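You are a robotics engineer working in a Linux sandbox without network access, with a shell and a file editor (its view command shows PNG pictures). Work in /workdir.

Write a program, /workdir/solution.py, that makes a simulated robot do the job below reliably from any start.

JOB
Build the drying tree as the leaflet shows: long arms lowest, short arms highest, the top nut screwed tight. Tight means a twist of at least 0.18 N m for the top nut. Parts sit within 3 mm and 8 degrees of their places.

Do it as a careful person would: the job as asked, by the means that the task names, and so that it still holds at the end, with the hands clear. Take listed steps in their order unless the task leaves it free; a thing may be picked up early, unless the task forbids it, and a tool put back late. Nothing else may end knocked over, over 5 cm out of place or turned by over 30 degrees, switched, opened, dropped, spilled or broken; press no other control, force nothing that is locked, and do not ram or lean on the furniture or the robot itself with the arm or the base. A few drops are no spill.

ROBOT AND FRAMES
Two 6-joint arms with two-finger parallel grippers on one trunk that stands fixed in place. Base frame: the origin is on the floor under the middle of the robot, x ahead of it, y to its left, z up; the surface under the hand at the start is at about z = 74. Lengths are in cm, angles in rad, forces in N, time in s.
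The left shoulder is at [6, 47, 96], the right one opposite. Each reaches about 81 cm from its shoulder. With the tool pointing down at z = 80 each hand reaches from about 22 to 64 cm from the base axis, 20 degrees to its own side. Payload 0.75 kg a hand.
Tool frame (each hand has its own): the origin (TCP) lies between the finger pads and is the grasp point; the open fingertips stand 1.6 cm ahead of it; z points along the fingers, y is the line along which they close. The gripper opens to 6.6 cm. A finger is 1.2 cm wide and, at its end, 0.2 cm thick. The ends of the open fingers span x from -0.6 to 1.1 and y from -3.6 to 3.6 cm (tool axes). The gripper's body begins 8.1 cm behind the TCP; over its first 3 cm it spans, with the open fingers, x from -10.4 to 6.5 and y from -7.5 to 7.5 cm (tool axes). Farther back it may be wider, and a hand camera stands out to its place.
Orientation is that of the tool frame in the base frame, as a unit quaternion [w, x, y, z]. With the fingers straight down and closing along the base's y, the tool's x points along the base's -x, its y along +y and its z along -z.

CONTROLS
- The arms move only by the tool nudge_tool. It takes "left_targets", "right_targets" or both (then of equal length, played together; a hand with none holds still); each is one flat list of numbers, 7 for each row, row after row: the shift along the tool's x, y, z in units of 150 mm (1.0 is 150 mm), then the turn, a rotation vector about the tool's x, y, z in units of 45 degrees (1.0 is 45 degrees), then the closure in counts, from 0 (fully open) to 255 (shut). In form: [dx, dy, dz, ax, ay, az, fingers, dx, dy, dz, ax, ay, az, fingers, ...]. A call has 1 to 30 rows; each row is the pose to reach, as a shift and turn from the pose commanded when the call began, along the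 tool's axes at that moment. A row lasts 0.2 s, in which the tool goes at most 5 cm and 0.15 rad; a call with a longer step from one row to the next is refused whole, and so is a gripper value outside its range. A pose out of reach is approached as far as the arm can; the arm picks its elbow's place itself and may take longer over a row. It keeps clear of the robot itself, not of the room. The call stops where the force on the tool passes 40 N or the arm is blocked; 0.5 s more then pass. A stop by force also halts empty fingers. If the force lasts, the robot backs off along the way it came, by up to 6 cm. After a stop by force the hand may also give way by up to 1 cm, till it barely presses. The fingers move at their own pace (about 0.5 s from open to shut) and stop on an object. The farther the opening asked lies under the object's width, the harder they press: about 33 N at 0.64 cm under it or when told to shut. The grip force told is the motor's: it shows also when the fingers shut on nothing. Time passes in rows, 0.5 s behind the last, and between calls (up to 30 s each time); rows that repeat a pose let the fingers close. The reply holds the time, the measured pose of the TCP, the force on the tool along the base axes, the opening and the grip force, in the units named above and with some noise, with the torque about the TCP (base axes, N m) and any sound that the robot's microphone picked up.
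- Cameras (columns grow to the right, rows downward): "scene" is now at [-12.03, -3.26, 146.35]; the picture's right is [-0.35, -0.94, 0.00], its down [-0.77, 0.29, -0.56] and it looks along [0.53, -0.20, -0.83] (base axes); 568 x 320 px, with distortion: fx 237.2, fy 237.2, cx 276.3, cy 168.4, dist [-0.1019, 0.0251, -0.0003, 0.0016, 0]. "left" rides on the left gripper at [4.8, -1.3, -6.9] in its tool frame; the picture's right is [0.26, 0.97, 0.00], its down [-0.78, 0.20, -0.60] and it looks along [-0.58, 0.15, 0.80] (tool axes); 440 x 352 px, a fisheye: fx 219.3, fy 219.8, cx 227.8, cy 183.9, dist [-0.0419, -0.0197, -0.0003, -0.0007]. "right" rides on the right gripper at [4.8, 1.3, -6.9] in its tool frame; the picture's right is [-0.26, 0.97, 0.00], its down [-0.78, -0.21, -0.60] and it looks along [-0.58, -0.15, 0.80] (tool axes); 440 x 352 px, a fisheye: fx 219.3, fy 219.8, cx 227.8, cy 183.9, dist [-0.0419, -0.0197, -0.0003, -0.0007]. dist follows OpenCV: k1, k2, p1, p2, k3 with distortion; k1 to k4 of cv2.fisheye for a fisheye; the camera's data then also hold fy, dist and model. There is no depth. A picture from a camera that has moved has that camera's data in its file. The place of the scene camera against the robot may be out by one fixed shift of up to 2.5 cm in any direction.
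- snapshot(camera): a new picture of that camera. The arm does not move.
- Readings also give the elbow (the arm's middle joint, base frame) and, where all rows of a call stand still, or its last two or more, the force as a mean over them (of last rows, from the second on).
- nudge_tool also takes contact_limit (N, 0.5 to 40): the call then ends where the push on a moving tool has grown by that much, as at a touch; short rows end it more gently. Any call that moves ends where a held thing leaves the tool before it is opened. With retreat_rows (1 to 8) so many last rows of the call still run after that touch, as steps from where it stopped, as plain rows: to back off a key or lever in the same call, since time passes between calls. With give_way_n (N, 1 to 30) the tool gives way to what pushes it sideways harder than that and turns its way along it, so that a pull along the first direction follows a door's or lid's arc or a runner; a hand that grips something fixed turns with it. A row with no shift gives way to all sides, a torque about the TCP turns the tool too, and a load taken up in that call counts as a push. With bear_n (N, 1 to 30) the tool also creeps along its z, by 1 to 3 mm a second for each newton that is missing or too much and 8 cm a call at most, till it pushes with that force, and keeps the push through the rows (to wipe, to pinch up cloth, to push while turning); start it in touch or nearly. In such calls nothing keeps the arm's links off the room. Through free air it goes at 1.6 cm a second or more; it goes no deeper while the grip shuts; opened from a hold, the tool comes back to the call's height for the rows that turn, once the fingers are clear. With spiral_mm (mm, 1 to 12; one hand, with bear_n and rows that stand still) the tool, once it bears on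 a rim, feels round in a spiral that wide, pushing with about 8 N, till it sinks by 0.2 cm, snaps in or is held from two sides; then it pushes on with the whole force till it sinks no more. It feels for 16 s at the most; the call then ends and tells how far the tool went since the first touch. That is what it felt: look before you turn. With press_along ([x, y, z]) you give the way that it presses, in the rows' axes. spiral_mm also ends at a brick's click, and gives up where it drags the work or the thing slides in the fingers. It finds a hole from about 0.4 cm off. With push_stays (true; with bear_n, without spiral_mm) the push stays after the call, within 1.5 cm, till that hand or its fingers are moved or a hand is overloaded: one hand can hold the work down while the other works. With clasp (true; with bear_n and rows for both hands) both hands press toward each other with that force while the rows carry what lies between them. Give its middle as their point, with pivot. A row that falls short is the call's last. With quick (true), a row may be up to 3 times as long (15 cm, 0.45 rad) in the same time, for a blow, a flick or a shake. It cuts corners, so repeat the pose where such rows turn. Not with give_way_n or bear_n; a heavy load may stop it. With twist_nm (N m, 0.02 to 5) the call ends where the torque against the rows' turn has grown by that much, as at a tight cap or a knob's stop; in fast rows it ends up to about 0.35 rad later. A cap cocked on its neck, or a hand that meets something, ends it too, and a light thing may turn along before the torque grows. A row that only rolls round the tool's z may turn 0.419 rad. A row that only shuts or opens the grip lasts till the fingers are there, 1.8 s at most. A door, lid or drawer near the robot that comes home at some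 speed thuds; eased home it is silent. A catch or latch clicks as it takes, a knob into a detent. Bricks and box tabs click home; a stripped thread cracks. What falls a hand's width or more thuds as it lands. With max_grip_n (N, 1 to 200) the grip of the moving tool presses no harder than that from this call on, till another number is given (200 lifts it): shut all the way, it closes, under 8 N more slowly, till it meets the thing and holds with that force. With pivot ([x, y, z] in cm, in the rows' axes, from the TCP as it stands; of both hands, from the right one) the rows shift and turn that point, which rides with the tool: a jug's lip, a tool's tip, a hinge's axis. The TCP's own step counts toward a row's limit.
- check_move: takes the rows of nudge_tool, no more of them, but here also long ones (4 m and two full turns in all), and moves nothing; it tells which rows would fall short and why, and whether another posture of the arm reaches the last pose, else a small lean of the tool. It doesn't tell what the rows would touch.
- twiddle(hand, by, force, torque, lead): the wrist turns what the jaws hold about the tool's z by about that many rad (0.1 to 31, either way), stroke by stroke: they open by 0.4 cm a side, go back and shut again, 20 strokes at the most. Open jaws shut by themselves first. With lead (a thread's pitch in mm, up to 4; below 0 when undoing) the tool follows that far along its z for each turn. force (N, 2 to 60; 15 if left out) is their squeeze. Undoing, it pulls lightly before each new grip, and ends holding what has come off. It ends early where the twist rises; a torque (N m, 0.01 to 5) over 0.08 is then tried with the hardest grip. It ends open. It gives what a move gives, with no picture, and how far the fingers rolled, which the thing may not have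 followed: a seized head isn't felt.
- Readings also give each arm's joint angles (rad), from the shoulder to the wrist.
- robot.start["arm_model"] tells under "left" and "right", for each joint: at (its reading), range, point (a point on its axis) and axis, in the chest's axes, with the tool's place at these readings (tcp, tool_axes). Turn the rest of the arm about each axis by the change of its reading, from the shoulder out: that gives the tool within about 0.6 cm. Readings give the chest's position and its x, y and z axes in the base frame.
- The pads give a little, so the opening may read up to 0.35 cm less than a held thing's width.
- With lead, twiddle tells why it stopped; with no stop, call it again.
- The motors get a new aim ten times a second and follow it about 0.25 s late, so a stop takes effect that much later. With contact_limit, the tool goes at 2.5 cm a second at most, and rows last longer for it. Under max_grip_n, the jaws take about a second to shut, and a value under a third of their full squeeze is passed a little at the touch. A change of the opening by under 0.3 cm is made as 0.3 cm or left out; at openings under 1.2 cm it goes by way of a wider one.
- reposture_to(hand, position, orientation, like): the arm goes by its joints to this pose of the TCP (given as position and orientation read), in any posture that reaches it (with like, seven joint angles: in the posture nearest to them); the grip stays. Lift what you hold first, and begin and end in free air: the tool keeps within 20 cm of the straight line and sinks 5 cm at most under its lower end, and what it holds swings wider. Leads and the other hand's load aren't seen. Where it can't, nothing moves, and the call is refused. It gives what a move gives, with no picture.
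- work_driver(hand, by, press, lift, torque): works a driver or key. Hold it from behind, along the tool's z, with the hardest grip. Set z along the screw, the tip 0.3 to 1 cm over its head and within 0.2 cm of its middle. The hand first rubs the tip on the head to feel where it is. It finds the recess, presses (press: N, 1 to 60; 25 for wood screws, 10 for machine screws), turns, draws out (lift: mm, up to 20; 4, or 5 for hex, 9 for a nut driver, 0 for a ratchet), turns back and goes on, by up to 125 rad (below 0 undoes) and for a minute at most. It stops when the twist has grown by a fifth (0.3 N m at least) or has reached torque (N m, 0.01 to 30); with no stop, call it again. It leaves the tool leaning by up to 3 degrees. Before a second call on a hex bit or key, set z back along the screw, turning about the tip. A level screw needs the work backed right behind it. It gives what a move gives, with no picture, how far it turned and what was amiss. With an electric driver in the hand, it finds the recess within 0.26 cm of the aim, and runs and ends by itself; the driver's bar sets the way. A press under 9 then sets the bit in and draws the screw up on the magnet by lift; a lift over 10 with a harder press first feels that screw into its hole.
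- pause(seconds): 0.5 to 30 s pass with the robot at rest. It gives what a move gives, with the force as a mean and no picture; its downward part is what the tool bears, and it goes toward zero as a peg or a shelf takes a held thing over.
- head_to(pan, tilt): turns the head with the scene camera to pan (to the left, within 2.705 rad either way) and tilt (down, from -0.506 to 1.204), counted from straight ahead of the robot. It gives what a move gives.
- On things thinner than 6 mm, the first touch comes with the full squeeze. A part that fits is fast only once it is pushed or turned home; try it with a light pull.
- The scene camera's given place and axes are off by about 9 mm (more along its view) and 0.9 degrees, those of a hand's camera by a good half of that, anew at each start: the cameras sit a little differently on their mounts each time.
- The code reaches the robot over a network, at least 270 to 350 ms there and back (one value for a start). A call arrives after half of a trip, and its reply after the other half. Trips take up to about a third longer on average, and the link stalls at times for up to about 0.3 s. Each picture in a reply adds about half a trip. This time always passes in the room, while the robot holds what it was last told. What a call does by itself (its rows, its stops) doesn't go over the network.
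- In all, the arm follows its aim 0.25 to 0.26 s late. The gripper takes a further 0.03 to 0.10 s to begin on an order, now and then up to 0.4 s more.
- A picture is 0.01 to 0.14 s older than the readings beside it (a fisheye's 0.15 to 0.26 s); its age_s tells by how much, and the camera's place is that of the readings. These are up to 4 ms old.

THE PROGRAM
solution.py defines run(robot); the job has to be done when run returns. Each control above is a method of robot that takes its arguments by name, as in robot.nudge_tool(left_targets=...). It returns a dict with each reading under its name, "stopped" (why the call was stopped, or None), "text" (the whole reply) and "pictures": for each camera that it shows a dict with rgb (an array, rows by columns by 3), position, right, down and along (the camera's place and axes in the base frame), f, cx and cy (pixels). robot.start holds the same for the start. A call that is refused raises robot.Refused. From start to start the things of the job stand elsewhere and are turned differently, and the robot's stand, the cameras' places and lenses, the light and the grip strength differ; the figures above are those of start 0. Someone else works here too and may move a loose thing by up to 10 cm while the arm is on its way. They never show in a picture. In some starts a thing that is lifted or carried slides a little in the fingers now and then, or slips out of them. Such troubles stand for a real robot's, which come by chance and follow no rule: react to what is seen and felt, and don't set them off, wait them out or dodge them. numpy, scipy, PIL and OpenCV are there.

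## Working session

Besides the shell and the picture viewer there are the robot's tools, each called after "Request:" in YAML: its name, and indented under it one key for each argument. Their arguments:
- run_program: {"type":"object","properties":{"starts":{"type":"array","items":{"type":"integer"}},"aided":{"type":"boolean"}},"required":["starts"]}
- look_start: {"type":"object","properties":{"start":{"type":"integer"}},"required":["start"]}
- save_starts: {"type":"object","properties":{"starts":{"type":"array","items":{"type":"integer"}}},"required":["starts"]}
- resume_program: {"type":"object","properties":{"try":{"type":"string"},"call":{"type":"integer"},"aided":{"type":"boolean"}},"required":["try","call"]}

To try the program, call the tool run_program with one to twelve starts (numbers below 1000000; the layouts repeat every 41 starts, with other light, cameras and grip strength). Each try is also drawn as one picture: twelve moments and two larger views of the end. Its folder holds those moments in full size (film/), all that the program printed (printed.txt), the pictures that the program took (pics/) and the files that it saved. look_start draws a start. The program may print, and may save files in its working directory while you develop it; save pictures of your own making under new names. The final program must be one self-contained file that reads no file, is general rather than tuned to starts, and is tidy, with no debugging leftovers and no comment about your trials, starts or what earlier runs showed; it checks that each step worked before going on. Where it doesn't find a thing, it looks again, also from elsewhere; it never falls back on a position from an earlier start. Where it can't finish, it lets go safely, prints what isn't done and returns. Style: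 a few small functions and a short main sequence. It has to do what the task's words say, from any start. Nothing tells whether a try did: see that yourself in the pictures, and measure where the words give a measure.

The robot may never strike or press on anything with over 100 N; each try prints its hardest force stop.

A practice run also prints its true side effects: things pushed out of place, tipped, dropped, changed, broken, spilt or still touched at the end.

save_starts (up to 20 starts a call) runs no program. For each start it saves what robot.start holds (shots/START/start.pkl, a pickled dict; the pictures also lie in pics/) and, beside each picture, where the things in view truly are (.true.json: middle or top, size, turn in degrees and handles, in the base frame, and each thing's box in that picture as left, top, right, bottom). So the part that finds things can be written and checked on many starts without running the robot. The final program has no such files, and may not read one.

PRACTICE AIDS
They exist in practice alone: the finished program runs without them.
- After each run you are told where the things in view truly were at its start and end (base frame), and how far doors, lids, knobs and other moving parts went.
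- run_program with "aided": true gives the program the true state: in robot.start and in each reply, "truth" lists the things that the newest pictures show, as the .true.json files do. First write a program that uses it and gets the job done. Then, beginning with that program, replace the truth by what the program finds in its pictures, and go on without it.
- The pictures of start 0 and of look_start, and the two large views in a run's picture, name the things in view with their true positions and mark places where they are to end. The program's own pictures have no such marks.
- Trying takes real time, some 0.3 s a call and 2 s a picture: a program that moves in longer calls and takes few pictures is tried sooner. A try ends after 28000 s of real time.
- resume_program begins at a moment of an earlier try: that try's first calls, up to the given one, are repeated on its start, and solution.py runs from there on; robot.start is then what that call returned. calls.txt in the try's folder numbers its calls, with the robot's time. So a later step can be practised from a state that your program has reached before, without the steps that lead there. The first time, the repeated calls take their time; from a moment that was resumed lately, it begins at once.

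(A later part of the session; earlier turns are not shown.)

View /workdir/tmp/m0.png

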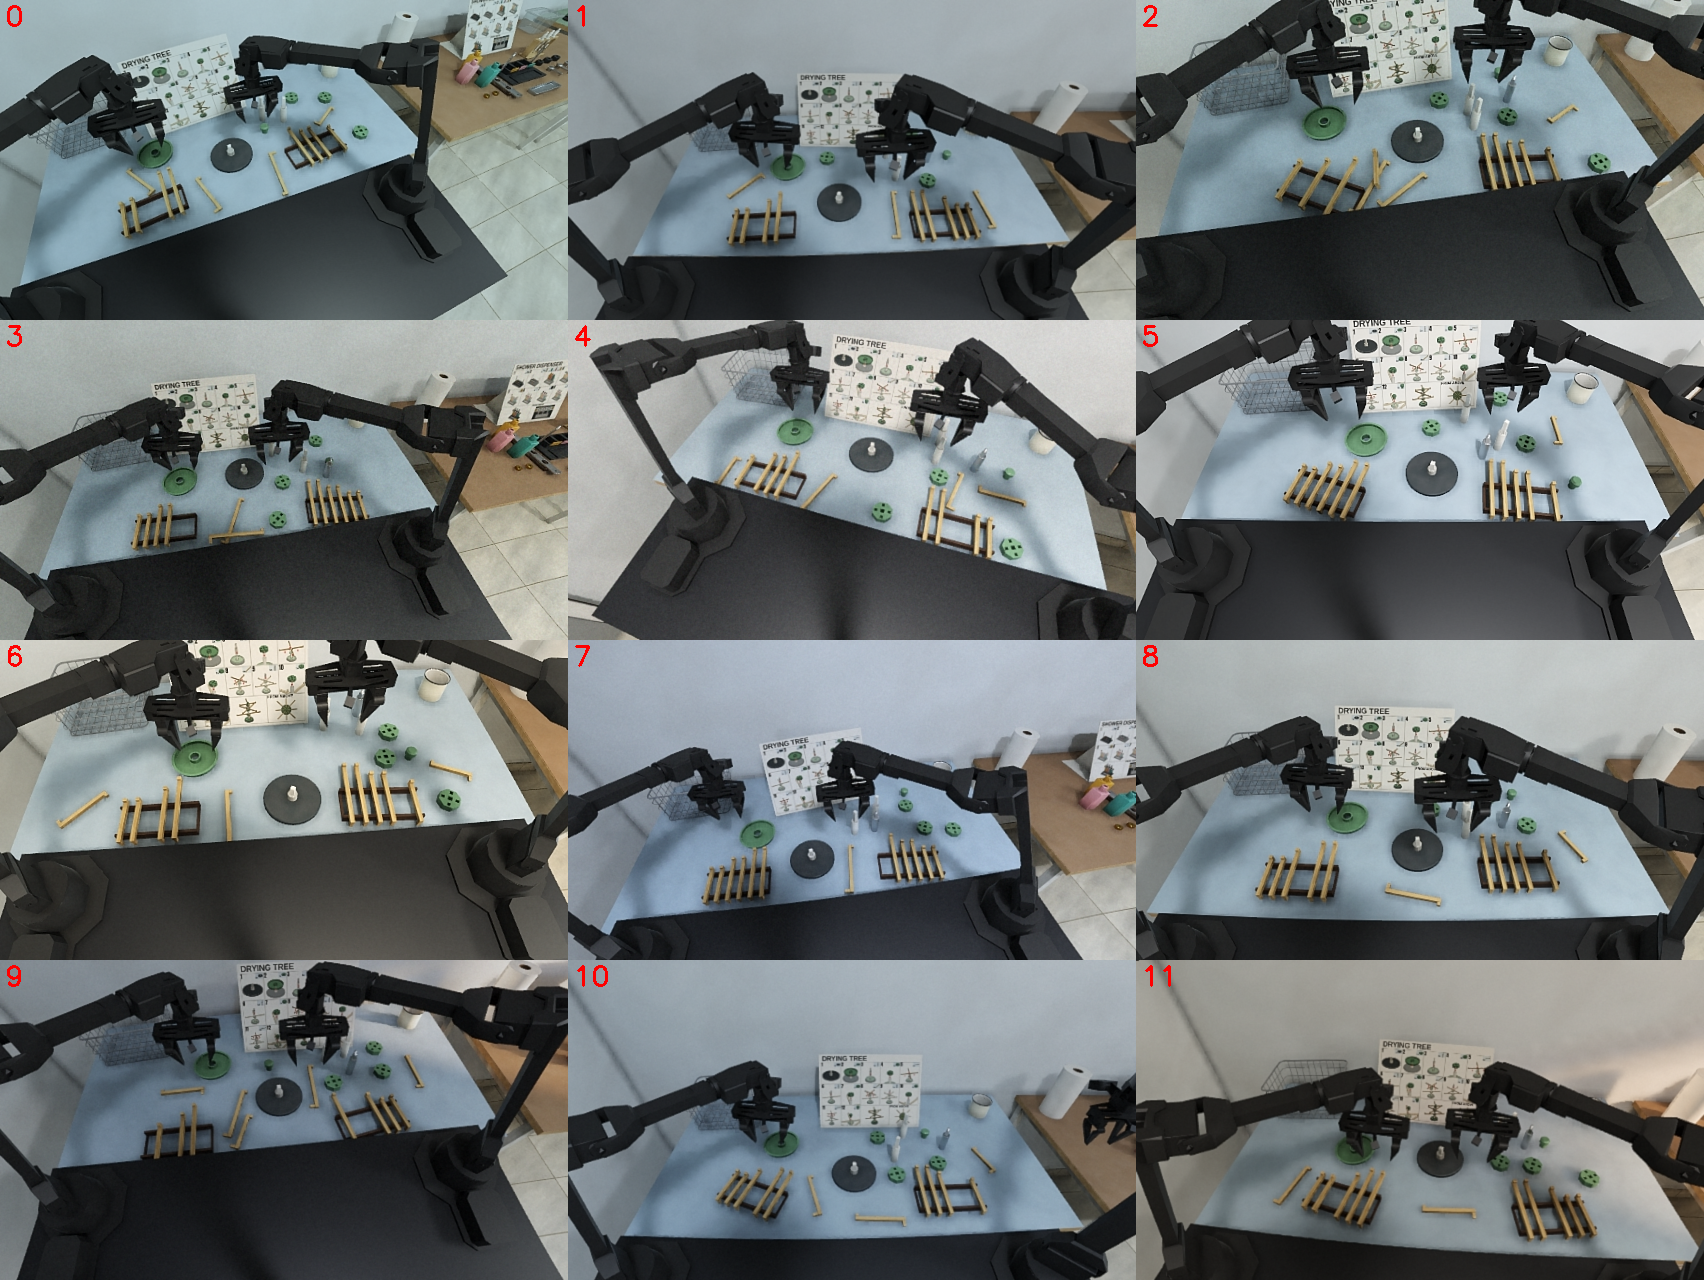

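View /workdir/tmp/m1.png

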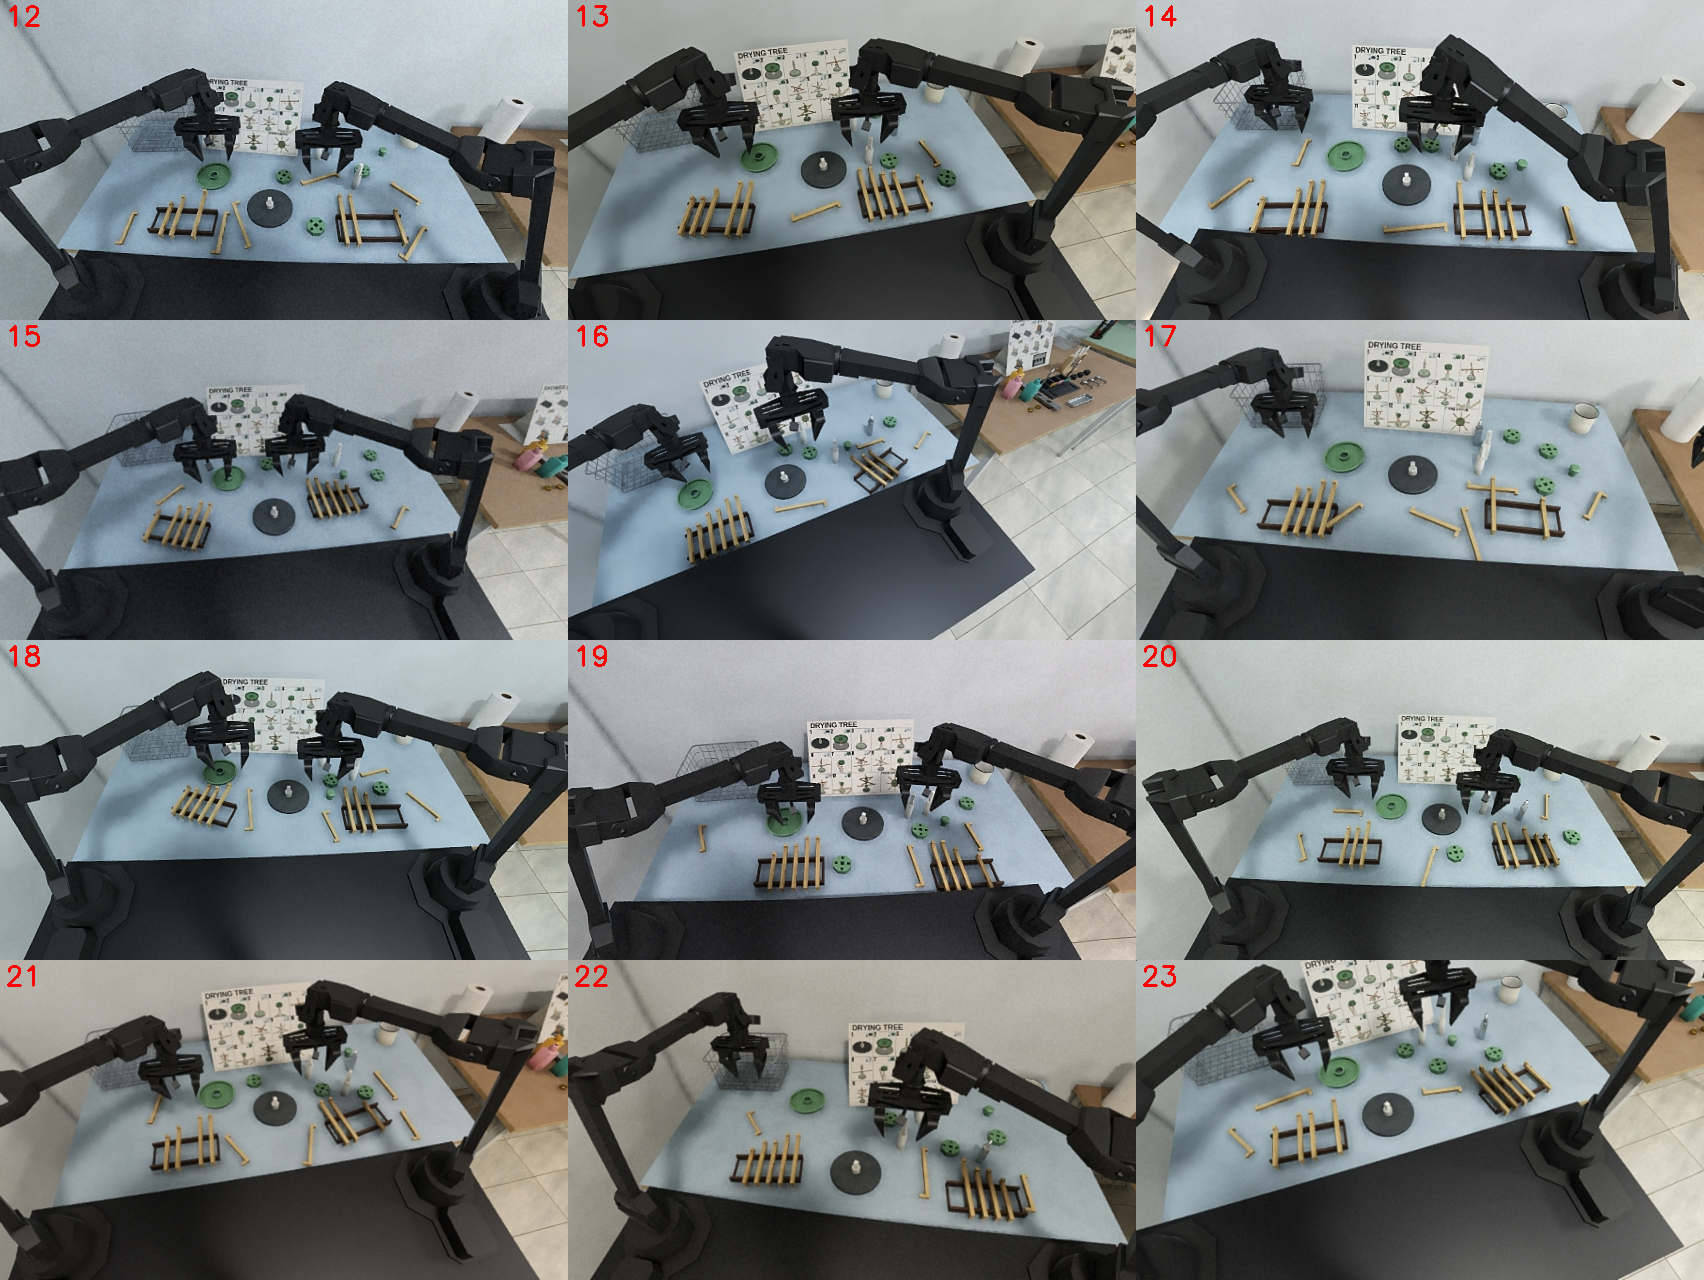

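```bash
cd /workdir; mkdir -p dev
cat > dev/base0.py <<'E'
import numpy as np, pickle, time
from scipy.spatial.transform import Rotation as Rot
def quat_R(q): return Rot.from_quat([q[1],q[2],q[3],q[0]]).as_matrix()
def rv(R): return Rot.from_matrix(R).as_rotvec()
def RV(v): return Rot.from_rotvec(v).as_matrix()
DOWN=np.diag([-1.,1,-1])
def Rz(a): return RV([0,0,a])
def Ry(a): return RV([0,a,0])
def Rx(a): return RV([a,0,0])
class Bot:
    def __init__(s,robot):
        s.r=robot; s.last=robot.start; s.log=[]; s.grip={'left':0,'right':0}
        s.cmd={h:s.pose(h) for h in ('left','right')}
    def pose(s,h): return np.array(s.last[h+'_position'],float),quat_R(s.last[h+'_orientation'])
    def call(s,name,**k):
        r=getattr(s.r,name)(**k)
        s.last={**s.last,**r}
        s.log.append((name,k,r))
        return r
    def move(s,h,p,R=None,grip=None,step=3.0,astep=0.12,hold=2,**k):
        p0,R0=s.cmd[h]; p=np.array(p,float)
        if R is None: R=R0
        if grip is not None: s.grip[h]=grip
        w=rv(R0.T@R); n=int(max(1,np.ceil(np.linalg.norm(p-p0)/step),np.ceil(np.linalg.norm(w)/astep)))
        poses=[(p0+(p-p0)*i/n,R0@RV(w*i/n)) for i in range(1,n+1)]+[(p,R)]*hold
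        while poses:
            part,poses=poses[:30],poses[30:]
            a,A=s.cmd[h]; rows=[]
            for q,Q in part: rows+=list(A.T@(q-a)/15)+list(rv(A.T@Q)/(np.pi/4))+[s.grip[h]]
            r=s.call('nudge_tool',**{h+'_targets':[float(x) for x in rows]},**k)
            s.cmd[h]=part[-1]
            if r['stopped']:
                print('STOP',r['stopped']); s.cmd[h]=s.pose(h); break
        return r
    def snap(s,c): return s.call('snapshot',camera=c)
    def save(s): pickle.dump(s.log,open('log.pkl','wb'))
E
cat > dev/e1.py <<'E'
def run(robot):
    b=Bot(robot)
    print([t for t in robot.start.get('truth',[])][:2])
    r=b.move('right',[35,-40,100],DOWN); print(r['text']); print(list(r.keys()), list(r['pictures']))
    r=b.call('head_to',pan=0.,tilt=0.75); print(r['text'], list(r['pictures']))
    for y in (22,10,0):
      for z in (96,86):
        R=Rz(-0.4)@Ry(-0.5)@DOWN
        r=b.move('left',[60,y,z],R); print(b.pose('left')[0], r['stopped'])
        r=b.snap('left')
    print(r['text'])
    b.save()
E
cat dev/base0.py dev/e1.py > solution.py; python3 - <<'E'
import pickle,numpy as np,cv2
d=pickle.load(open('/workdir/shots/17/start.pkl','rb'))
print(d['text'])
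c=d['pictures']['scene']
for uv in [(228,107),(346,114),(229,20),(353,28)]:
    K=np.array([[c['f'],0,c['cx']],[0,c['fy'],c['cy']],[0,0,1]])
    x=cv2.undistortPoints(np.array([[uv]],float),K,c['dist'])[0,0]
    v=c['right']*x[0]+c['down']*x[1]+c['along']
    print(c['position']+v*(74-c['position'][2])/v[2], c['position']+v*(82-c['position'][0])/v[0])
E
```

```text
clock: 0.0
left_position: [42.24, 35.93, 97.94]
left_orientation: [-0.009, 0.002, 1.0, 0.003]
left_force: [-0.5, -0.3, -0.2]
left_torque: [0.0, -0.01, 0.01]
left_grip_width: 6.6
left_grip_force: 0.0
left_joint angles: [0.297, 0.108, 0.0, 1.709, -0.002, 1.344, 0.293]
left_elbow: [14.81, 44.29, 125.18]
right_position: [37.9, -64.12, 100.03]
right_orientation: [-0.013, 0.001, 1.0, 0.005]
right_force: [0.1, -0.8, 0.4]
right_torque: [0.03, -0.04, -0.03]
right_grip_width: 6.6
right_grip_force: 0.0
right_joint angles: [-0.49, 0.045, 0.0, 1.717, -0.003, 1.408, -0.489]
right_elbow: [12.41, -50.41, 125.71]
chest position: [0.01, 0.0, 95.99]
chest axes: [[1.0, -0.0002, 0.0], [0.0002, 1.0, 0.0], [0.0, 0.0, 1.0]]
head pan, tilt: [0.089, 0.915]
[71.45076458 25.90686624 74.        ] [82.         29.11011612 64.66935054]
[ 71.51395856 -16.74384811  74.        ] [ 82.         -18.9843371   64.73235046]
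[138.27467265  38.57876566  74.        ] [ 82.          24.36394875 101.48790669]
[135.64897805 -24.12741027  74.        ] [ 82.         -14.97701226 100.67465393]
```

```bash
cd /workdir; cat > dev/e1.py <<'E'
def run(robot):
    b=Bot(robot)
    r=b.move('right',[35,-50,100],DOWN); print(r['text']); print(list(r.keys()), list(r['pictures']))
    r=b.call('head_to',pan=0.,tilt=0.75); print(r['text'], list(r['pictures']))
    R=Rz(-0.15)@Ry(-0.6)@DOWN
    b.move('left',[55,20,100],R)
    for y,zs in ((17,(96,86)),(4,(86,96)),(-7,(96,86))):
      for z in zs:
        r=b.move('left',[66+(z-86)*0.3,y,z],R); print(b.pose('left')[0], r['stopped'])
        r=b.snap('left')
    print(r['text'])
    b.save()
E
cat dev/base0.py dev/e1.py > solution.py
```

```text
(no output)
```

Request:
run_program:
  starts: [17]
  aided: true

```text
start 17: the program ran to its end; ended at 19 s after 15 calls; force stops 0; side effects: none; picture: runs/005_start17/film.png
truly, at the start (base frame, cm): drying tree foot middle [50.3, 6.7, 76.9], turned -90.0 degrees; drip dish middle [55.8, 30.4, 74.8], turned -84.0 degrees; post middle [52.9, -14.3, 80.1], turned -112.0 degrees; hub middle [63.8, -39.1, 75.0], turned -174.0 degrees; long arm middle [33.7, 29.8, 76.5], turned 0.0 degrees; long arm middle [38.8, -17.6, 76.5], turned -3.0 degrees; long arm middle [33.6, 33.4, 76.5], turned 0.0 degrees; long arm middle [29.0, -10.9, 74.6], turned 15.0 degrees; post middle [59.4, -16.5, 80.1], turned -81.0 degrees; hub middle [70.2, -27.2, 75.0], turned -147.0 degrees; medium arm middle [32.1, 36.9, 76.5], turned 0.0 degrees; medium arm middle [32.7, -0.8, 74.6], turned 69.0 degrees; medium arm middle [32.1, 40.5, 76.5], turned 0.0 degrees; medium arm middle [46.5, -18.4,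 74.6], turned -92.0 degrees; threaded top post middle [66.2, -14.3, 79.5], turned -117.0 degrees; hub middle [48.1, -34.8, 75.0], turned -67.0 degrees
truly, at the end (base frame, cm): drying tree foot middle [50.3, 6.7, 76.9], turned -90.0 degrees; drip dish middle [55.8, 30.4, 74.8], turned -84.0 degrees; post middle [52.9, -14.3, 80.1], turned -112.0 degrees; hub middle [63.8, -39.1, 75.0], turned -174.0 degrees; long arm middle [33.7, 29.8, 76.5], turned 0.0 degrees; long arm middle [38.8, -17.6, 76.5], turned -3.0 degrees; long arm middle [33.6, 33.4, 76.5], turned 0.0 degrees; long arm middle [29.0, -10.9, 74.6], turned 15.0 degrees; post middle [59.4, -16.5, 80.1], turned -81.0 degrees; hub middle [70.2, -27.2, 75.0], turned -147.0 degrees; medium arm middle [32.1, 36.9, 76.5], turned 0.0 degrees; medium arm middle [32.7, -0.8, 74.6], turned 69.0 degrees; medium arm middle [32.1, 40.5, 76.5], turned 0.0 degrees; medium arm middle [46.5, -18.4, 74.6], turned -92.0 degrees; threaded top post middle [66.2, -14.3, 79.5], turned -117.0 degrees; hub middle [48.1, -34.8, 75.0], turned -67.0 degrees
clock: 2.1
left_position: [42.23, 35.94, 97.94]
left_orientation: [-0.009, 0.002, 1.0, 0.003]
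left_force: [-0.9, 0.5, 0.1]
left_mean force: [-0.68, -0.04, 0.09]
left_torque: [0.0, -0.06, 0.0]
left_grip_width: 6.6
left_grip_force: 0.0
left_joint angles: [0.297, 0.108, 0.0, 1.709, -0.002, 1.344, 0.293]
left_elbow: [14.69, 44.29, 125.2]
right_position: [35.16, -50.25, 100.06]
right_orientation: [0.0, 0.0, 1.0, -0.004]
right_force: [4.9, -1.4, 0.5]
right_mean force: [4.44, -0.7, 1.29]
right_torque: [0.09, 0.08, 0.08]
right_grip_width: 6.6
right_grip_force: 0.0
right_joint angles: [-0.106, -0.194, 0.0, 1.984, -0.007, 1.351, -0.105]
right_elbow: [6.09, -47.01, 126.6]
right joints allow a turn about the tool's z of: [3.142, -2.967]
chest position: [0.01, 0.0, 95.99]
chest axes: [[1.0, 0.0, 0.0], [0.0, 1.0, 0.0], [0.0, 0.0, 1.0]]
head pan, tilt: [0.089, 0.915]
['stopped', 'text', 'clock', 'left_position', 'left_orientation', 'left_force', 'left_mean force', 'left_torque', 'left_grip_width', 'left_grip_force', 'left_joint angles', 'left_elbow', 'right_position', 'right_orientation', 'right_force', 'right_mean force', 'right_torque', 'right_grip_width', 'right_grip_force', 'right_joint angles', 'right_elbow', "right joints allow a turn about the tool's z of", 'chest position', 'chest axes', 'head pan, tilt', 'truth', 'pictures'] []
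clock: 3.5
left_position: [42.23, 35.94, 97.94]
left_orientation: [-0.009, 0.002, 1.0, 0.003]
left_force: [-0.9, 0.2, -0.3]
left_torque: [0.01, -0.07, -0.02]
left_grip_width: 6.6
left_grip_force: 0.1
left_joint angles: [0.297, 0.108, 0.0, 1.709, -0.002, 1.344, 0.293]
left_elbow: [14.69, 44.29, 125.2]
right_position: [35.11, -50.24, 100.06]
right_orientation: [-0.002, 0.0, 1.0, -0.003]
right_force: [3.3, -0.5, 0.6]
right_torque: [-0.06, -0.04, -0.01]
right_grip_width: 6.6
right_grip_force: 0.1
right_joint angles: [-0.106, -0.194, 0.0, 1.984, -0.007, 1.353, -0.105]
right_elbow: [6.09, -47.01, 126.6]
chest position: [0.01, 0.0, 95.99]
chest axes: [[1.0, 0.0, 0.0], [0.0, 1.0, 0.0], [0.0, 0.0, 1.0]]
head pan, tilt: [0.0, 0.75] []
[67.9  17.01 95.9 ] None
[65.27 17.6  84.5 ] None
[65.16  9.24 85.83] None
[65.21  9.26 86.36] None
[65.22  9.26 86.45] None
[62.44  9.11 76.41] None
taken
```

```bash
cd /workdir; ls runs/005_start17 runs/005_start17/pics; cat runs/005_start17/calls.txt | cut -c1-200 | head -20; python3 -c "
import cv2,glob,numpy as np
f=sorted(glob.glob('runs/005_start17/pics/*left.png'))
print(f)
ims=[cv2.resize(cv2.rotate(cv2.imread(x),cv2.ROTATE_180),None,fx=2,fy=2,interpolation=cv2.INTER_CUBIC) for x in f[-6:-2]]
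cv2.imwrite('tmp/a.png',np.vstack([np.hstack(ims[:2]),np.hstack(ims[2:])]))
"
```

```text
runs/005_start17:
calls.txt
film
film.png
log.pkl
pics
printed.txt
solution.py

runs/005_start17/pics:
000_left.json
000_left.png
000_right.json
000_right.png
000_scene.json
000_scene.png
006_left.json
006_left.png
008_left.json
008_left.png
011_left.json
011_left.png
013_left.json
013_left.png
015_left.json
015_left.png
018_left.json
018_left.png
1 2.1 s nudge_tool
2 3.5 s head_to
3 6.1 s nudge_tool
4 8.1 s nudge_tool
5 8.4 s snapshot
6 10.6 s nudge_tool
7 10.9 s snapshot
8 12.6 s nudge_tool
9 12.9 s snapshot
10 14.1 s nudge_tool
11 14.4 s snapshot
12 15.6 s nudge_tool
13 15.8 s snapshot
14 18.0 s nudge_tool
15 18.3 s snapshot
['runs/005_start17/pics/000_left.png', 'runs/005_start17/pics/006_left.png', 'runs/005_start17/pics/008_left.png', 'runs/005_start17/pics/011_left.png', 'runs/005_start17/pics/013_left.png', 'runs/005_start17/pics/015_left.png', 'runs/005_start17/pics/018_left.png']
```

View /workdir/tmp/a.png

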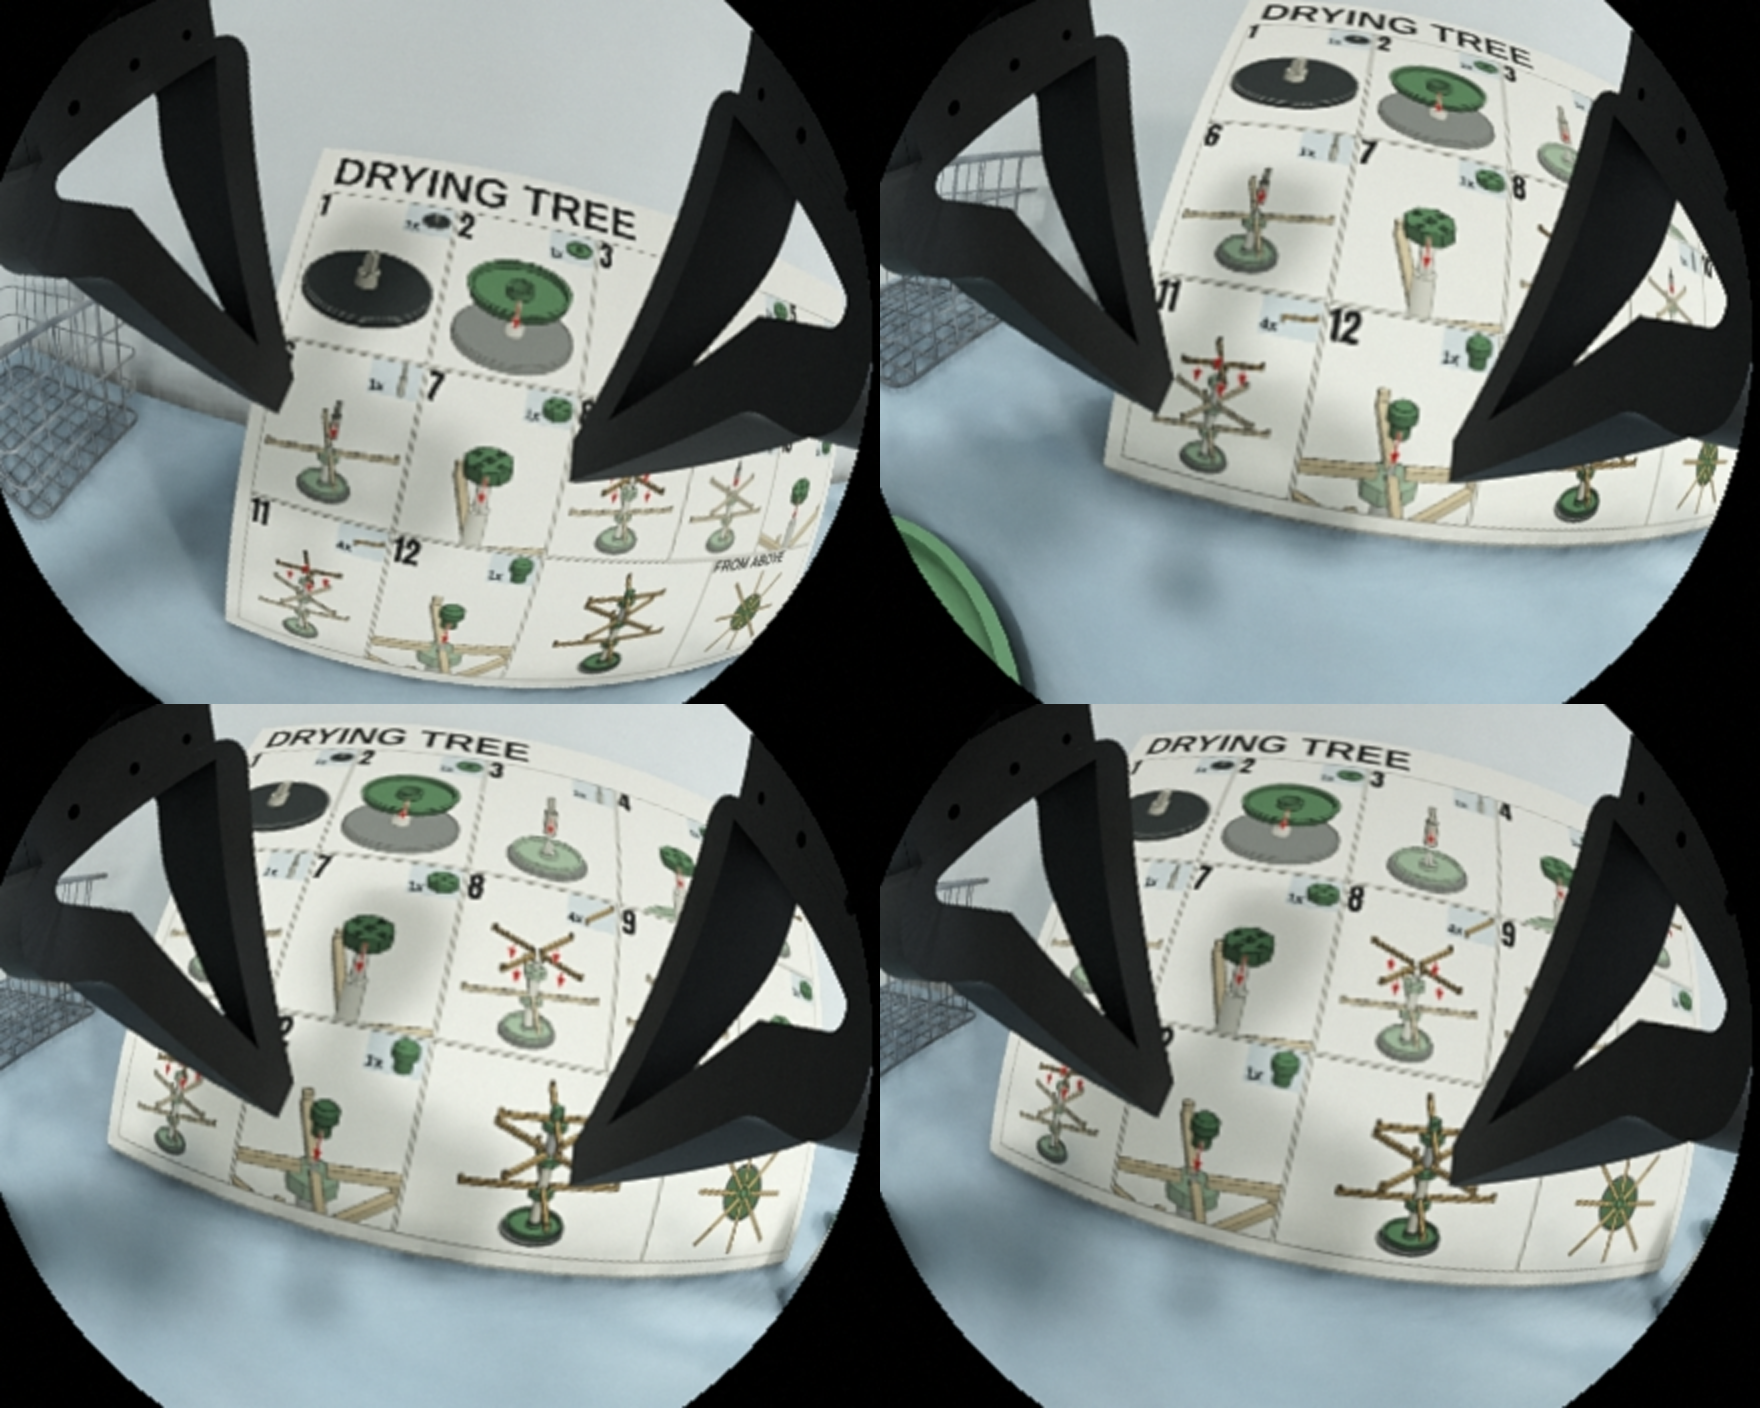

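```bash
cd /workdir
cat >> dev/base0.py <<'E'
MIR=np.diag([1.,-1,1])
L1=np.hypot(30,6); A1=np.arctan2(6,30); L2=30.0; L3=20.0
def fk(h,q):
    q0,q1,_,q3,q4,q5,q6=q
    R=Rz(q0)@Ry(q1); p=np.array([6,-47,96.])+R@[6,0,30]
    R=R@Ry(q3); p=p+R@[0,0,L2]; R=R@Rz(q4)@Ry(q5)@Rz(q6); p=p+R@[0,0,L3]
    return (p,R) if h=='right' else (MIR@p,MIR@R@MIR)
def ik(h,p,R):
    p=np.asarray(p,float)
    if h=='left': p,R=MIR@p,MIR@R@MIR
    w=p-L3*R[:,2]-[6,-47,96]; d=np.linalg.norm(w)
    if d>L1+L2-0.1: return None
    q0=np.arctan2(w[1],w[0]); e=np.arccos((d*d-L1*L1-L2*L2)/(2*L1*L2))
    q1=np.arctan2(np.hypot(w[0],w[1]),w[2])-np.arctan2(L2*np.sin(e),L1+L2*np.cos(e))-A1; q3=e+A1
    M=(Rz(q0)@Ry(q1+q3)).T@R
    q5=np.arccos(np.clip(M[2,2],-1,1)); q4=np.arctan2(M[1,2],M[0,2]); q6=np.arctan2(M[2,1],-M[2,0])
    return np.array([q0,q1,0,q3,q4,q5,q6]),d
E
cat > dev/e2.py <<'E'
def view(b,h,pt,az,tilt=0.,back=1.0,safe=97):
    R=Rz(az)@Ry(-tilt)@DOWN
    cam=np.array([4.8,1.3 if h=='right' else -1.3,-6.9]); u=-cam/np.linalg.norm(cam)
    p=np.array(pt)-R@u*back
    k=ik(h,p,R)
    if k is None or k[1]>60: print('unreach',pt,az); return
    b.move(h,p,R); r=b.snap(h); print(len(b.log),pt,az,tilt,np.round(p,2),b.pose(h)[0],np.round(np.degrees(rv(b.pose(h)[1]@R.T)),1))
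def up(b,h,z=92):
    p=b.cmd[h][0].copy(); p[2]=z; b.move(h,p)
def run(robot):
    b=Bot(robot)
    b.snap('scene')
    h='right'
    b.move(h,[46,-35,92],DOWN)
    for az,t in ((0,0),(0,-0.6),(1.2,0),(-0.6,0.3)): view(b,h,[48.1,-34.8,76],az,t,3.5)
    up(b,h)
    b.move(h,[50,-44,90],DOWN)
    for az,t in ((0,0),(0,0.5),(-0.8,0.2)): view(b,h,[52.5,-43.5,77],az,t,3.5)
    up(b,h,96)
    b.move(h,[50,-17,96],Rz(0.6)@DOWN)
    for az,t,z,bk in ((0.6,0,86,3),(0.6,-0.45,86,3),(0.6,0.6,86,4)): view(b,h,[52.9,-14.3,z],az,t,bk)
    up(b,h,96)
    for az,t,z,bk in ((0.9,0.6,85,6),(0.5,0.4,87,4)): view(b,h,[66.2,-14.3,z],az,t,bk)
    up(b,h,96)
    b.move(h,[35,-30,96],DOWN)
    for az,t,pt,bk in ((0,0,[32,-18,77],6),(1.5,0.2,[36,-18,77],7),(1.5,-0.5,[36,-24,77],7),(1.5,0,[32.7,-0.8,75],7),(0,0,[29,-11,75],9)): view(b,h,pt,az,t,bk)
    up(b,h,96); b.move(h,[35,-40,96],DOWN)
    h='left'
    b.move(h,[52,30,92],DOWN)
    for az,t in ((0,0),(0,-0.6),(-1,0.4)): view(b,h,[55.8,30.4,76],az,t,6)
    up(b,h); b.move(h,[48,10,90],Rz(-0.7)@DOWN)
    for az,t,z,bk in ((-0.7,0,79,3),(-0.7,0.7,78,4),(0,0.2,79,3),(-0.7,0.2,77,12)): view(b,h,[50.3,6.7,z],az,t,bk)
    up(b,h); b.move(h,[35,30,92],DOWN)
    for az,t,pt,bk in ((0,0,[28,33,78],5),(-1.57,0.5,[30,36,77],12),(1.57,0.5,[32,29.8,77],7),(0,-0.5,[33,35,77],9)): view(b,h,pt,az,t,bk)
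    up(b,h)
    b.save()
E
cat dev/base0.py dev/e2.py > solution.py; python3 - <<'E'
import pickle,sys
exec(open('/workdir/dev/base0.py').read())
for n,k,r in pickle.load(open('/workdir/runs/005_start17/log.pkl','rb'))[:8:2]:
  for h in ('left','right'):
    p,R=fk(h,r[h+'_joint angles']); print(h,np.round(p-r[h+'_position'],2),np.round(rv(R.T@quat_R(r[h+'_orientation'])),3), np.round(ik(h,p,R)[0]-r[h+'_joint angles'],3))
d=pickle.load(open('/workdir/shots/17/start.pkl','rb'))
import cv2
c=d['pictures']['scene']
for uv in [(438,151)]:
    K=np.array([[c['f'],0,c['cx']],[0,c['fy'],c['cy']],[0,0,1]])
    x=cv2.undistortPoints(np.array([[uv]],float),K,c['dist'])[0,0]
    v=c['right']*x[0]+c['down']*x[1]+c['along']
    print(c['position']+v*(76-c['position'][2])/v[2])
E
```

```text
left [ 0.03  0.   -0.07] [ 0.002 -0.    -0.   ] [-0.  0.  0.  0. -0. -0. -0.]
right [0.06 0.   0.01] [ 0.001 -0.     0.001] [0. 0. 0. 0. 0. 0. 0.]
left [ 0.07 -0.02 -0.11] [-0.001 -0.001 -0.001] [ 0. -0.  0. -0.  0.  0. -0.]
right [ 0.07 -0.    0.01] [-0.001  0.002  0.001] [0. 0. 0. 0. 0. 0. 0.]Traceback (most recent call last):
  File "<stdin>", line 5, in <module>
KeyError: 'left_joint angles'
```

```bash
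cd /workdir; python3 - <<'E'
import pickle,sys,numpy as np
L=pickle.load(open('/workdir/runs/005_start17/log.pkl','rb'))
print(L[4][2].keys(), L[4][2]['truth'][:2])
d=pickle.load(open('/workdir/shots/17/start.pkl','rb'))
import cv2
c=d['pictures']['scene']
for uv in [(438,151)]:
    K=np.array([[c['f'],0,c['cx']],[0,c['fy'],c['cy']],[0,0,1]])
    x=cv2.undistortPoints(np.array([[uv]],float),K,c['dist'])[0,0]
    v=c['right']*x[0]+c['down']*x[1]+c['along']
    print(c['position']+v*(76-c['position'][2])/v[2])
E
```

```text
dict_keys(['stopped', 'text', 'taken', 'truth', 'pictures']) [{'name': 'drying tree foot', 'centre': [50.3, 6.7, 76.9], 'size': [16.0, 16.0, 5.8], 'yaw': -90.0, 'tilt': 0, 'foot_top_z': [74.0, 79.8]}, {'name': 'drip dish', 'centre': [55.8, 30.4, 74.8], 'size': [14.2, 14.2, 1.7], 'yaw': -84.0, 'tilt': 0, 'foot_top_z': [74.0, 75.7]}]
[ 54.91065844 -45.02022844  76.        ]
```

```bash
cd /workdir; sed -i 's/\[52.5,-43.5,77\]/[53.5,-44.5,77]/' dev/e2.py; cat dev/base0.py dev/e2.py > solution.py
```

```text
(no output)
```

Request:
run_program:
  starts: [17]
  aided: true

```text
start 17: the program ran to its end; ended at 120 s after 69 calls; force stops 0; side effects: none; picture: runs/006_start17/film.png
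truly, at the start (base frame, cm): drying tree foot middle [50.3, 6.7, 76.9], turned -90.0 degrees; drip dish middle [55.8, 30.4, 74.8], turned -84.0 degrees; post middle [52.9, -14.3, 80.1], turned -112.0 degrees; hub middle [63.8, -39.1, 75.0], turned -174.0 degrees; long arm middle [33.7, 29.8, 76.5], turned 0.0 degrees; long arm middle [38.8, -17.6, 76.5], turned -3.0 degrees; long arm middle [33.6, 33.4, 76.5], turned 0.0 degrees; long arm middle [29.0, -10.9, 74.6], turned 15.0 degrees; post middle [59.4, -16.5, 80.1], turned -81.0 degrees; hub middle [70.2, -27.2, 75.0], turned -147.0 degrees; medium arm middle [32.1, 36.9, 76.5], turned 0.0 degrees; medium arm middle [32.7, -0.8, 74.6], turned 69.0 degrees; medium arm middle [32.1, 40.5, 76.5], turned 0.0 degrees; medium arm middle [46.5, -18.4, 74.6], turned -92.0 degrees; threaded top post middle [66.2, -14.3, 79.5], turned -117.0 degrees; hub middle [48.1, -34.8, 75.0], turned -67.0 degrees
truly, at the end (base frame, cm): drying tree foot middle [50.3, 6.7, 76.9], turned -90.0 degrees; drip dish middle [55.8, 30.4, 74.8], turned -84.0 degrees; post middle [52.9, -14.3, 80.1], turned -112.0 degrees; hub middle [63.8, -39.1, 75.0], turned -174.0 degrees; long arm middle [33.7, 29.8, 76.5], turned 0.0 degrees; long arm middle [38.8, -17.6, 76.5], turned -3.0 degrees; long arm middle [33.6, 33.4, 76.5], turned 0.0 degrees; long arm middle [29.0, -10.9, 74.6], turned 15.0 degrees; post middle [59.4, -16.5, 80.1], turned -81.0 degrees; hub middle [70.2, -27.2, 75.0], turned -147.0 degrees; medium arm middle [32.1, 36.9, 76.5], turned 0.0 degrees; medium arm middle [32.7, -0.8, 74.6], turned 69.0 degrees; medium arm middle [32.1, 40.5, 76.5], turned 0.0 degrees; medium arm middle [46.5, -18.4, 74.6], turned -92.0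 degrees; threaded top post middle [66.2, -14.3, 79.5], turned -117.0 degrees; hub middle [48.1, -34.8, 75.0], turned -67.0 degrees
4 [48.1, -34.8, 76] 0 0 [ 46.12 -34.27  78.84] [ 46.56 -34.66  79.01] [-0.7 -0.5  0.1]
6 [48.1, -34.8, 76] 0 -0.6 [ 48.07 -34.27  79.46] [ 47.99 -34.46  79.34] [-1.1 -0.3  0.2]
8 [48.1, -34.8, 76] 1.2 0 [ 46.89 -36.45  78.84] [ 46.89 -36.67  78.15] [-1.1  0.5  0.2]
10 [48.1, -34.8, 76] -0.6 0.3 [ 46.15 -32.82  78.13] [ 46.25 -33.58  77.99] [-1.1  0.3 -0.3]
14 [53.5, -44.5, 77] 0 0 [ 51.52 -43.97  79.84] [ 51.62 -44.07  79.98] [-0.3  0.   0. ]
16 [53.5, -44.5, 77] 0 0.5 [ 50.41 -43.97  78.54] [ 50.47 -44.55  78.  ] [-0.9  0.5 -0.2]
18 [53.5, -44.5, 77] -0.8 0.2 [ 52.14 -42.33  79.39] [ 51.98 -42.85  79.45] [-0.7  0.2  0. ]
22 [52.9, -14.3, 86] 0.6 0 [ 51.24 -14.88  88.43] [ 51.36 -15.47  88.23] [-1.6  0.2  0.1]
unreach [52.9, -14.3, 86] 0.6
24 [52.9, -14.3, 86] 0.6 0.6 [ 49.5  -15.88  87.4 ] [ 49.69 -16.51  86.15] [-1.7  0.8 -0.1]
27 [66.2, -14.3, 85] 0.9 0.6 [ 62.04 -18.07  87.11] [ 61.68 -18.56  86.74] [-1.2  0.5  0.2]
29 [66.2, -14.3, 87] 0.5 0.4 [ 62.97 -15.37  89.11] [ 63.09 -15.94  88.53] [-1.4  0.7  0.2]
33 [32, -18, 77] 0 0 [ 28.61 -17.08  81.87] [ 28.74 -17.7   81.33] [-1.6 -0.2  0. ]
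35 [36, -18, 77] 1.5 0.2 [ 34.58 -22.91  81.78] [ 34.54 -23.24  81.03] [-1.2  0.1 -0. ]
37 [36, -24, 77] 1.5 -0.5 [ 34.88 -24.67  83.88] [ 35.04 -25.34  83.7 ] [-0.9 -0.2 -0.2]
39 [32.7, -0.8, 75] 1.5 0 [31.35 -4.66 80.68] [31.78 -5.63 79.89] [-1.7 -0.3  0.1]
41 [29, -11, 75] 0 0 [23.92 -9.62 82.3 ] [ 24.43 -10.35  81.06] [-2.3 -0.2  0.2]
46 [55.8, 30.4, 76] 0 0 [52.41 29.48 80.87] [52.75 29.53 81.43] [ 0.  -0.5 -0.1]
unreach [55.8, 30.4, 76] 0
48 [55.8, 30.4, 76] -1 0.4 [52.32 34.12 79.16] [52.2  33.86 78.57] [-0.1  0.5 -0.2]
52 [50.3, 6.7, 79] -0.7 0 [48.71  7.44 81.43] [48.97  8.03 81.34] [ 0.8  0.1 -0.1]
54 [50.3, 6.7, 78] -0.7 0.7 [46.99  8.69 79.03] [47.29  9.36 78.03] [1.4 0.4 0.3]
56 [50.3, 6.7, 79] 0 0.2 [48.16  6.24 81.05] [48.39  6.58 80.95] [ 0.8 -0.2 -0.4]
58 [50.3, 6.7, 77] -0.7 0.2 [42.56 10.82 85.2 ] [42.71 10.89 84.19] [1.2 0.3 0.3]
62 [28, 33, 78] 0 0 [25.18 32.24 82.06] [25.84 32.18 82.45] [ 0.1 -0.6 -0.1]
64 [30, 36, 77] -1.57 0.5 [28.16 46.61 82.3 ] [28.28 46.26 82.41] [-0.4 -0.5  0.3]
66 [32, 29.8, 77] 1.57 0.5 [33.06 23.61 80.09] [30.22 38.04 81.66] [   0.2   -0.2 -112.3]
68 [33, 35, 77] 0 -0.5 [32.04 33.62 85.84] [30.38 37.96 81.72] [-10.2 -55.2 -24.8]
```

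```bash
cd /workdir; cat > dev/mont.py <<'E'
import sys,pickle,cv2,numpy as np
def load(run): return pickle.load(open(f'/workdir/runs/{run}/log.pkl','rb'))
def mont(ims,cols,out='/workdir/tmp/a.png'):
    ims=list(ims)
    while len(ims)%cols: ims.append(np.zeros_like(ims[0]))
    cv2.imwrite(out,np.vstack([np.hstack(ims[i:i+cols]) for i in range(0,len(ims),cols)]))
def crop(rgb,box,s,label=None,rot=True):
    im=rgb[box[1]:box[3],box[0]:box[2],::-1]
    if rot: im=im[::-1,::-1]
    im=cv2.resize(np.ascontiguousarray(im),None,fx=s,fy=s,interpolation=cv2.INTER_CUBIC)
    if label is not None: cv2.putText(im,str(label),(4,16),0,0.55,(0,0,255),2)
    return im
if __name__=='__main__':
    L=load(sys.argv[1]); idx=[int(x) for x in sys.argv[2].split(',')]; box=[int(x) for x in sys.argv[3].split(',')]
    mont([crop(list(L[i-1][2]['pictures'].values())[0]['rgb'],box,float(sys.argv[4]),i) for i in idx],int(sys.argv[5]))
E
python3 dev/mont.py 006_start17 4,6,8,14,16,18,22,24,27,29,52,54 148,104,308,264 2.5 4
```

```text
(no output)
```

View /workdir/tmp/a.png

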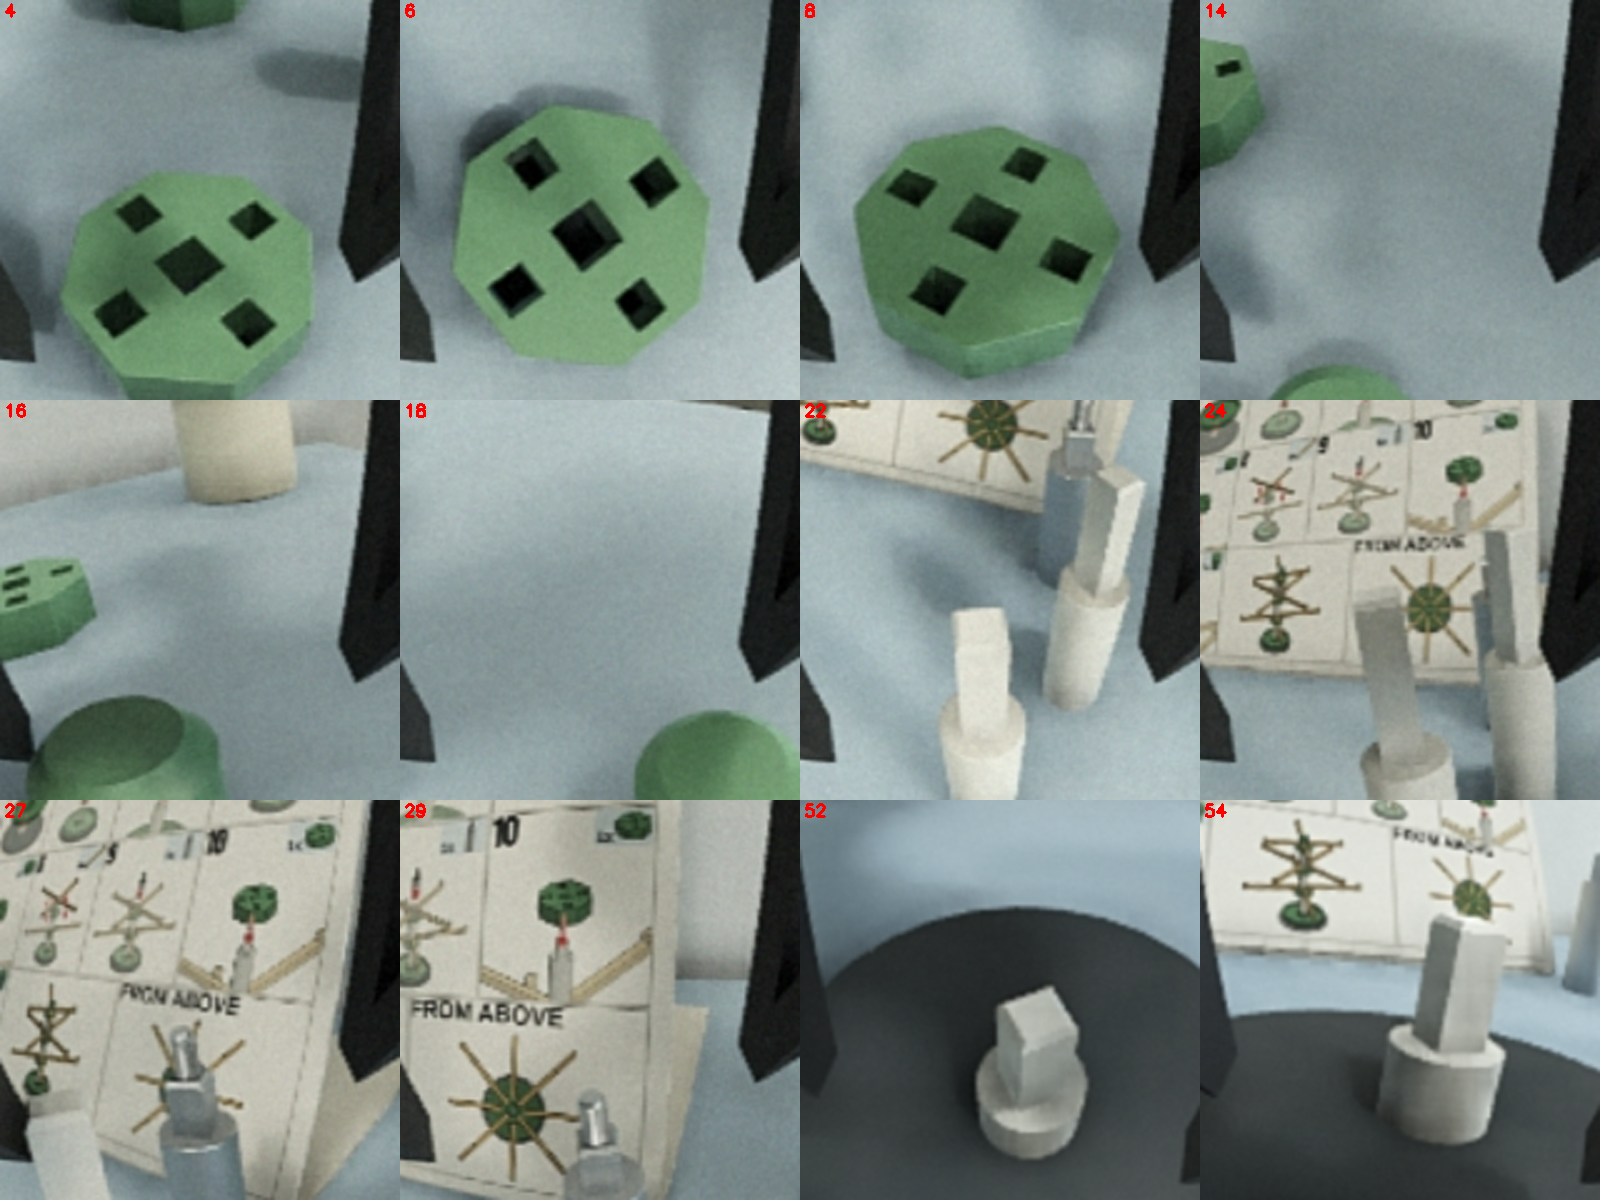

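```bash
cd /workdir; python3 dev/mont.py 006_start17 33,35,37,39,41,62,64,48,16 40,0,420,300 1.5 3
```

```text
(no output)
```

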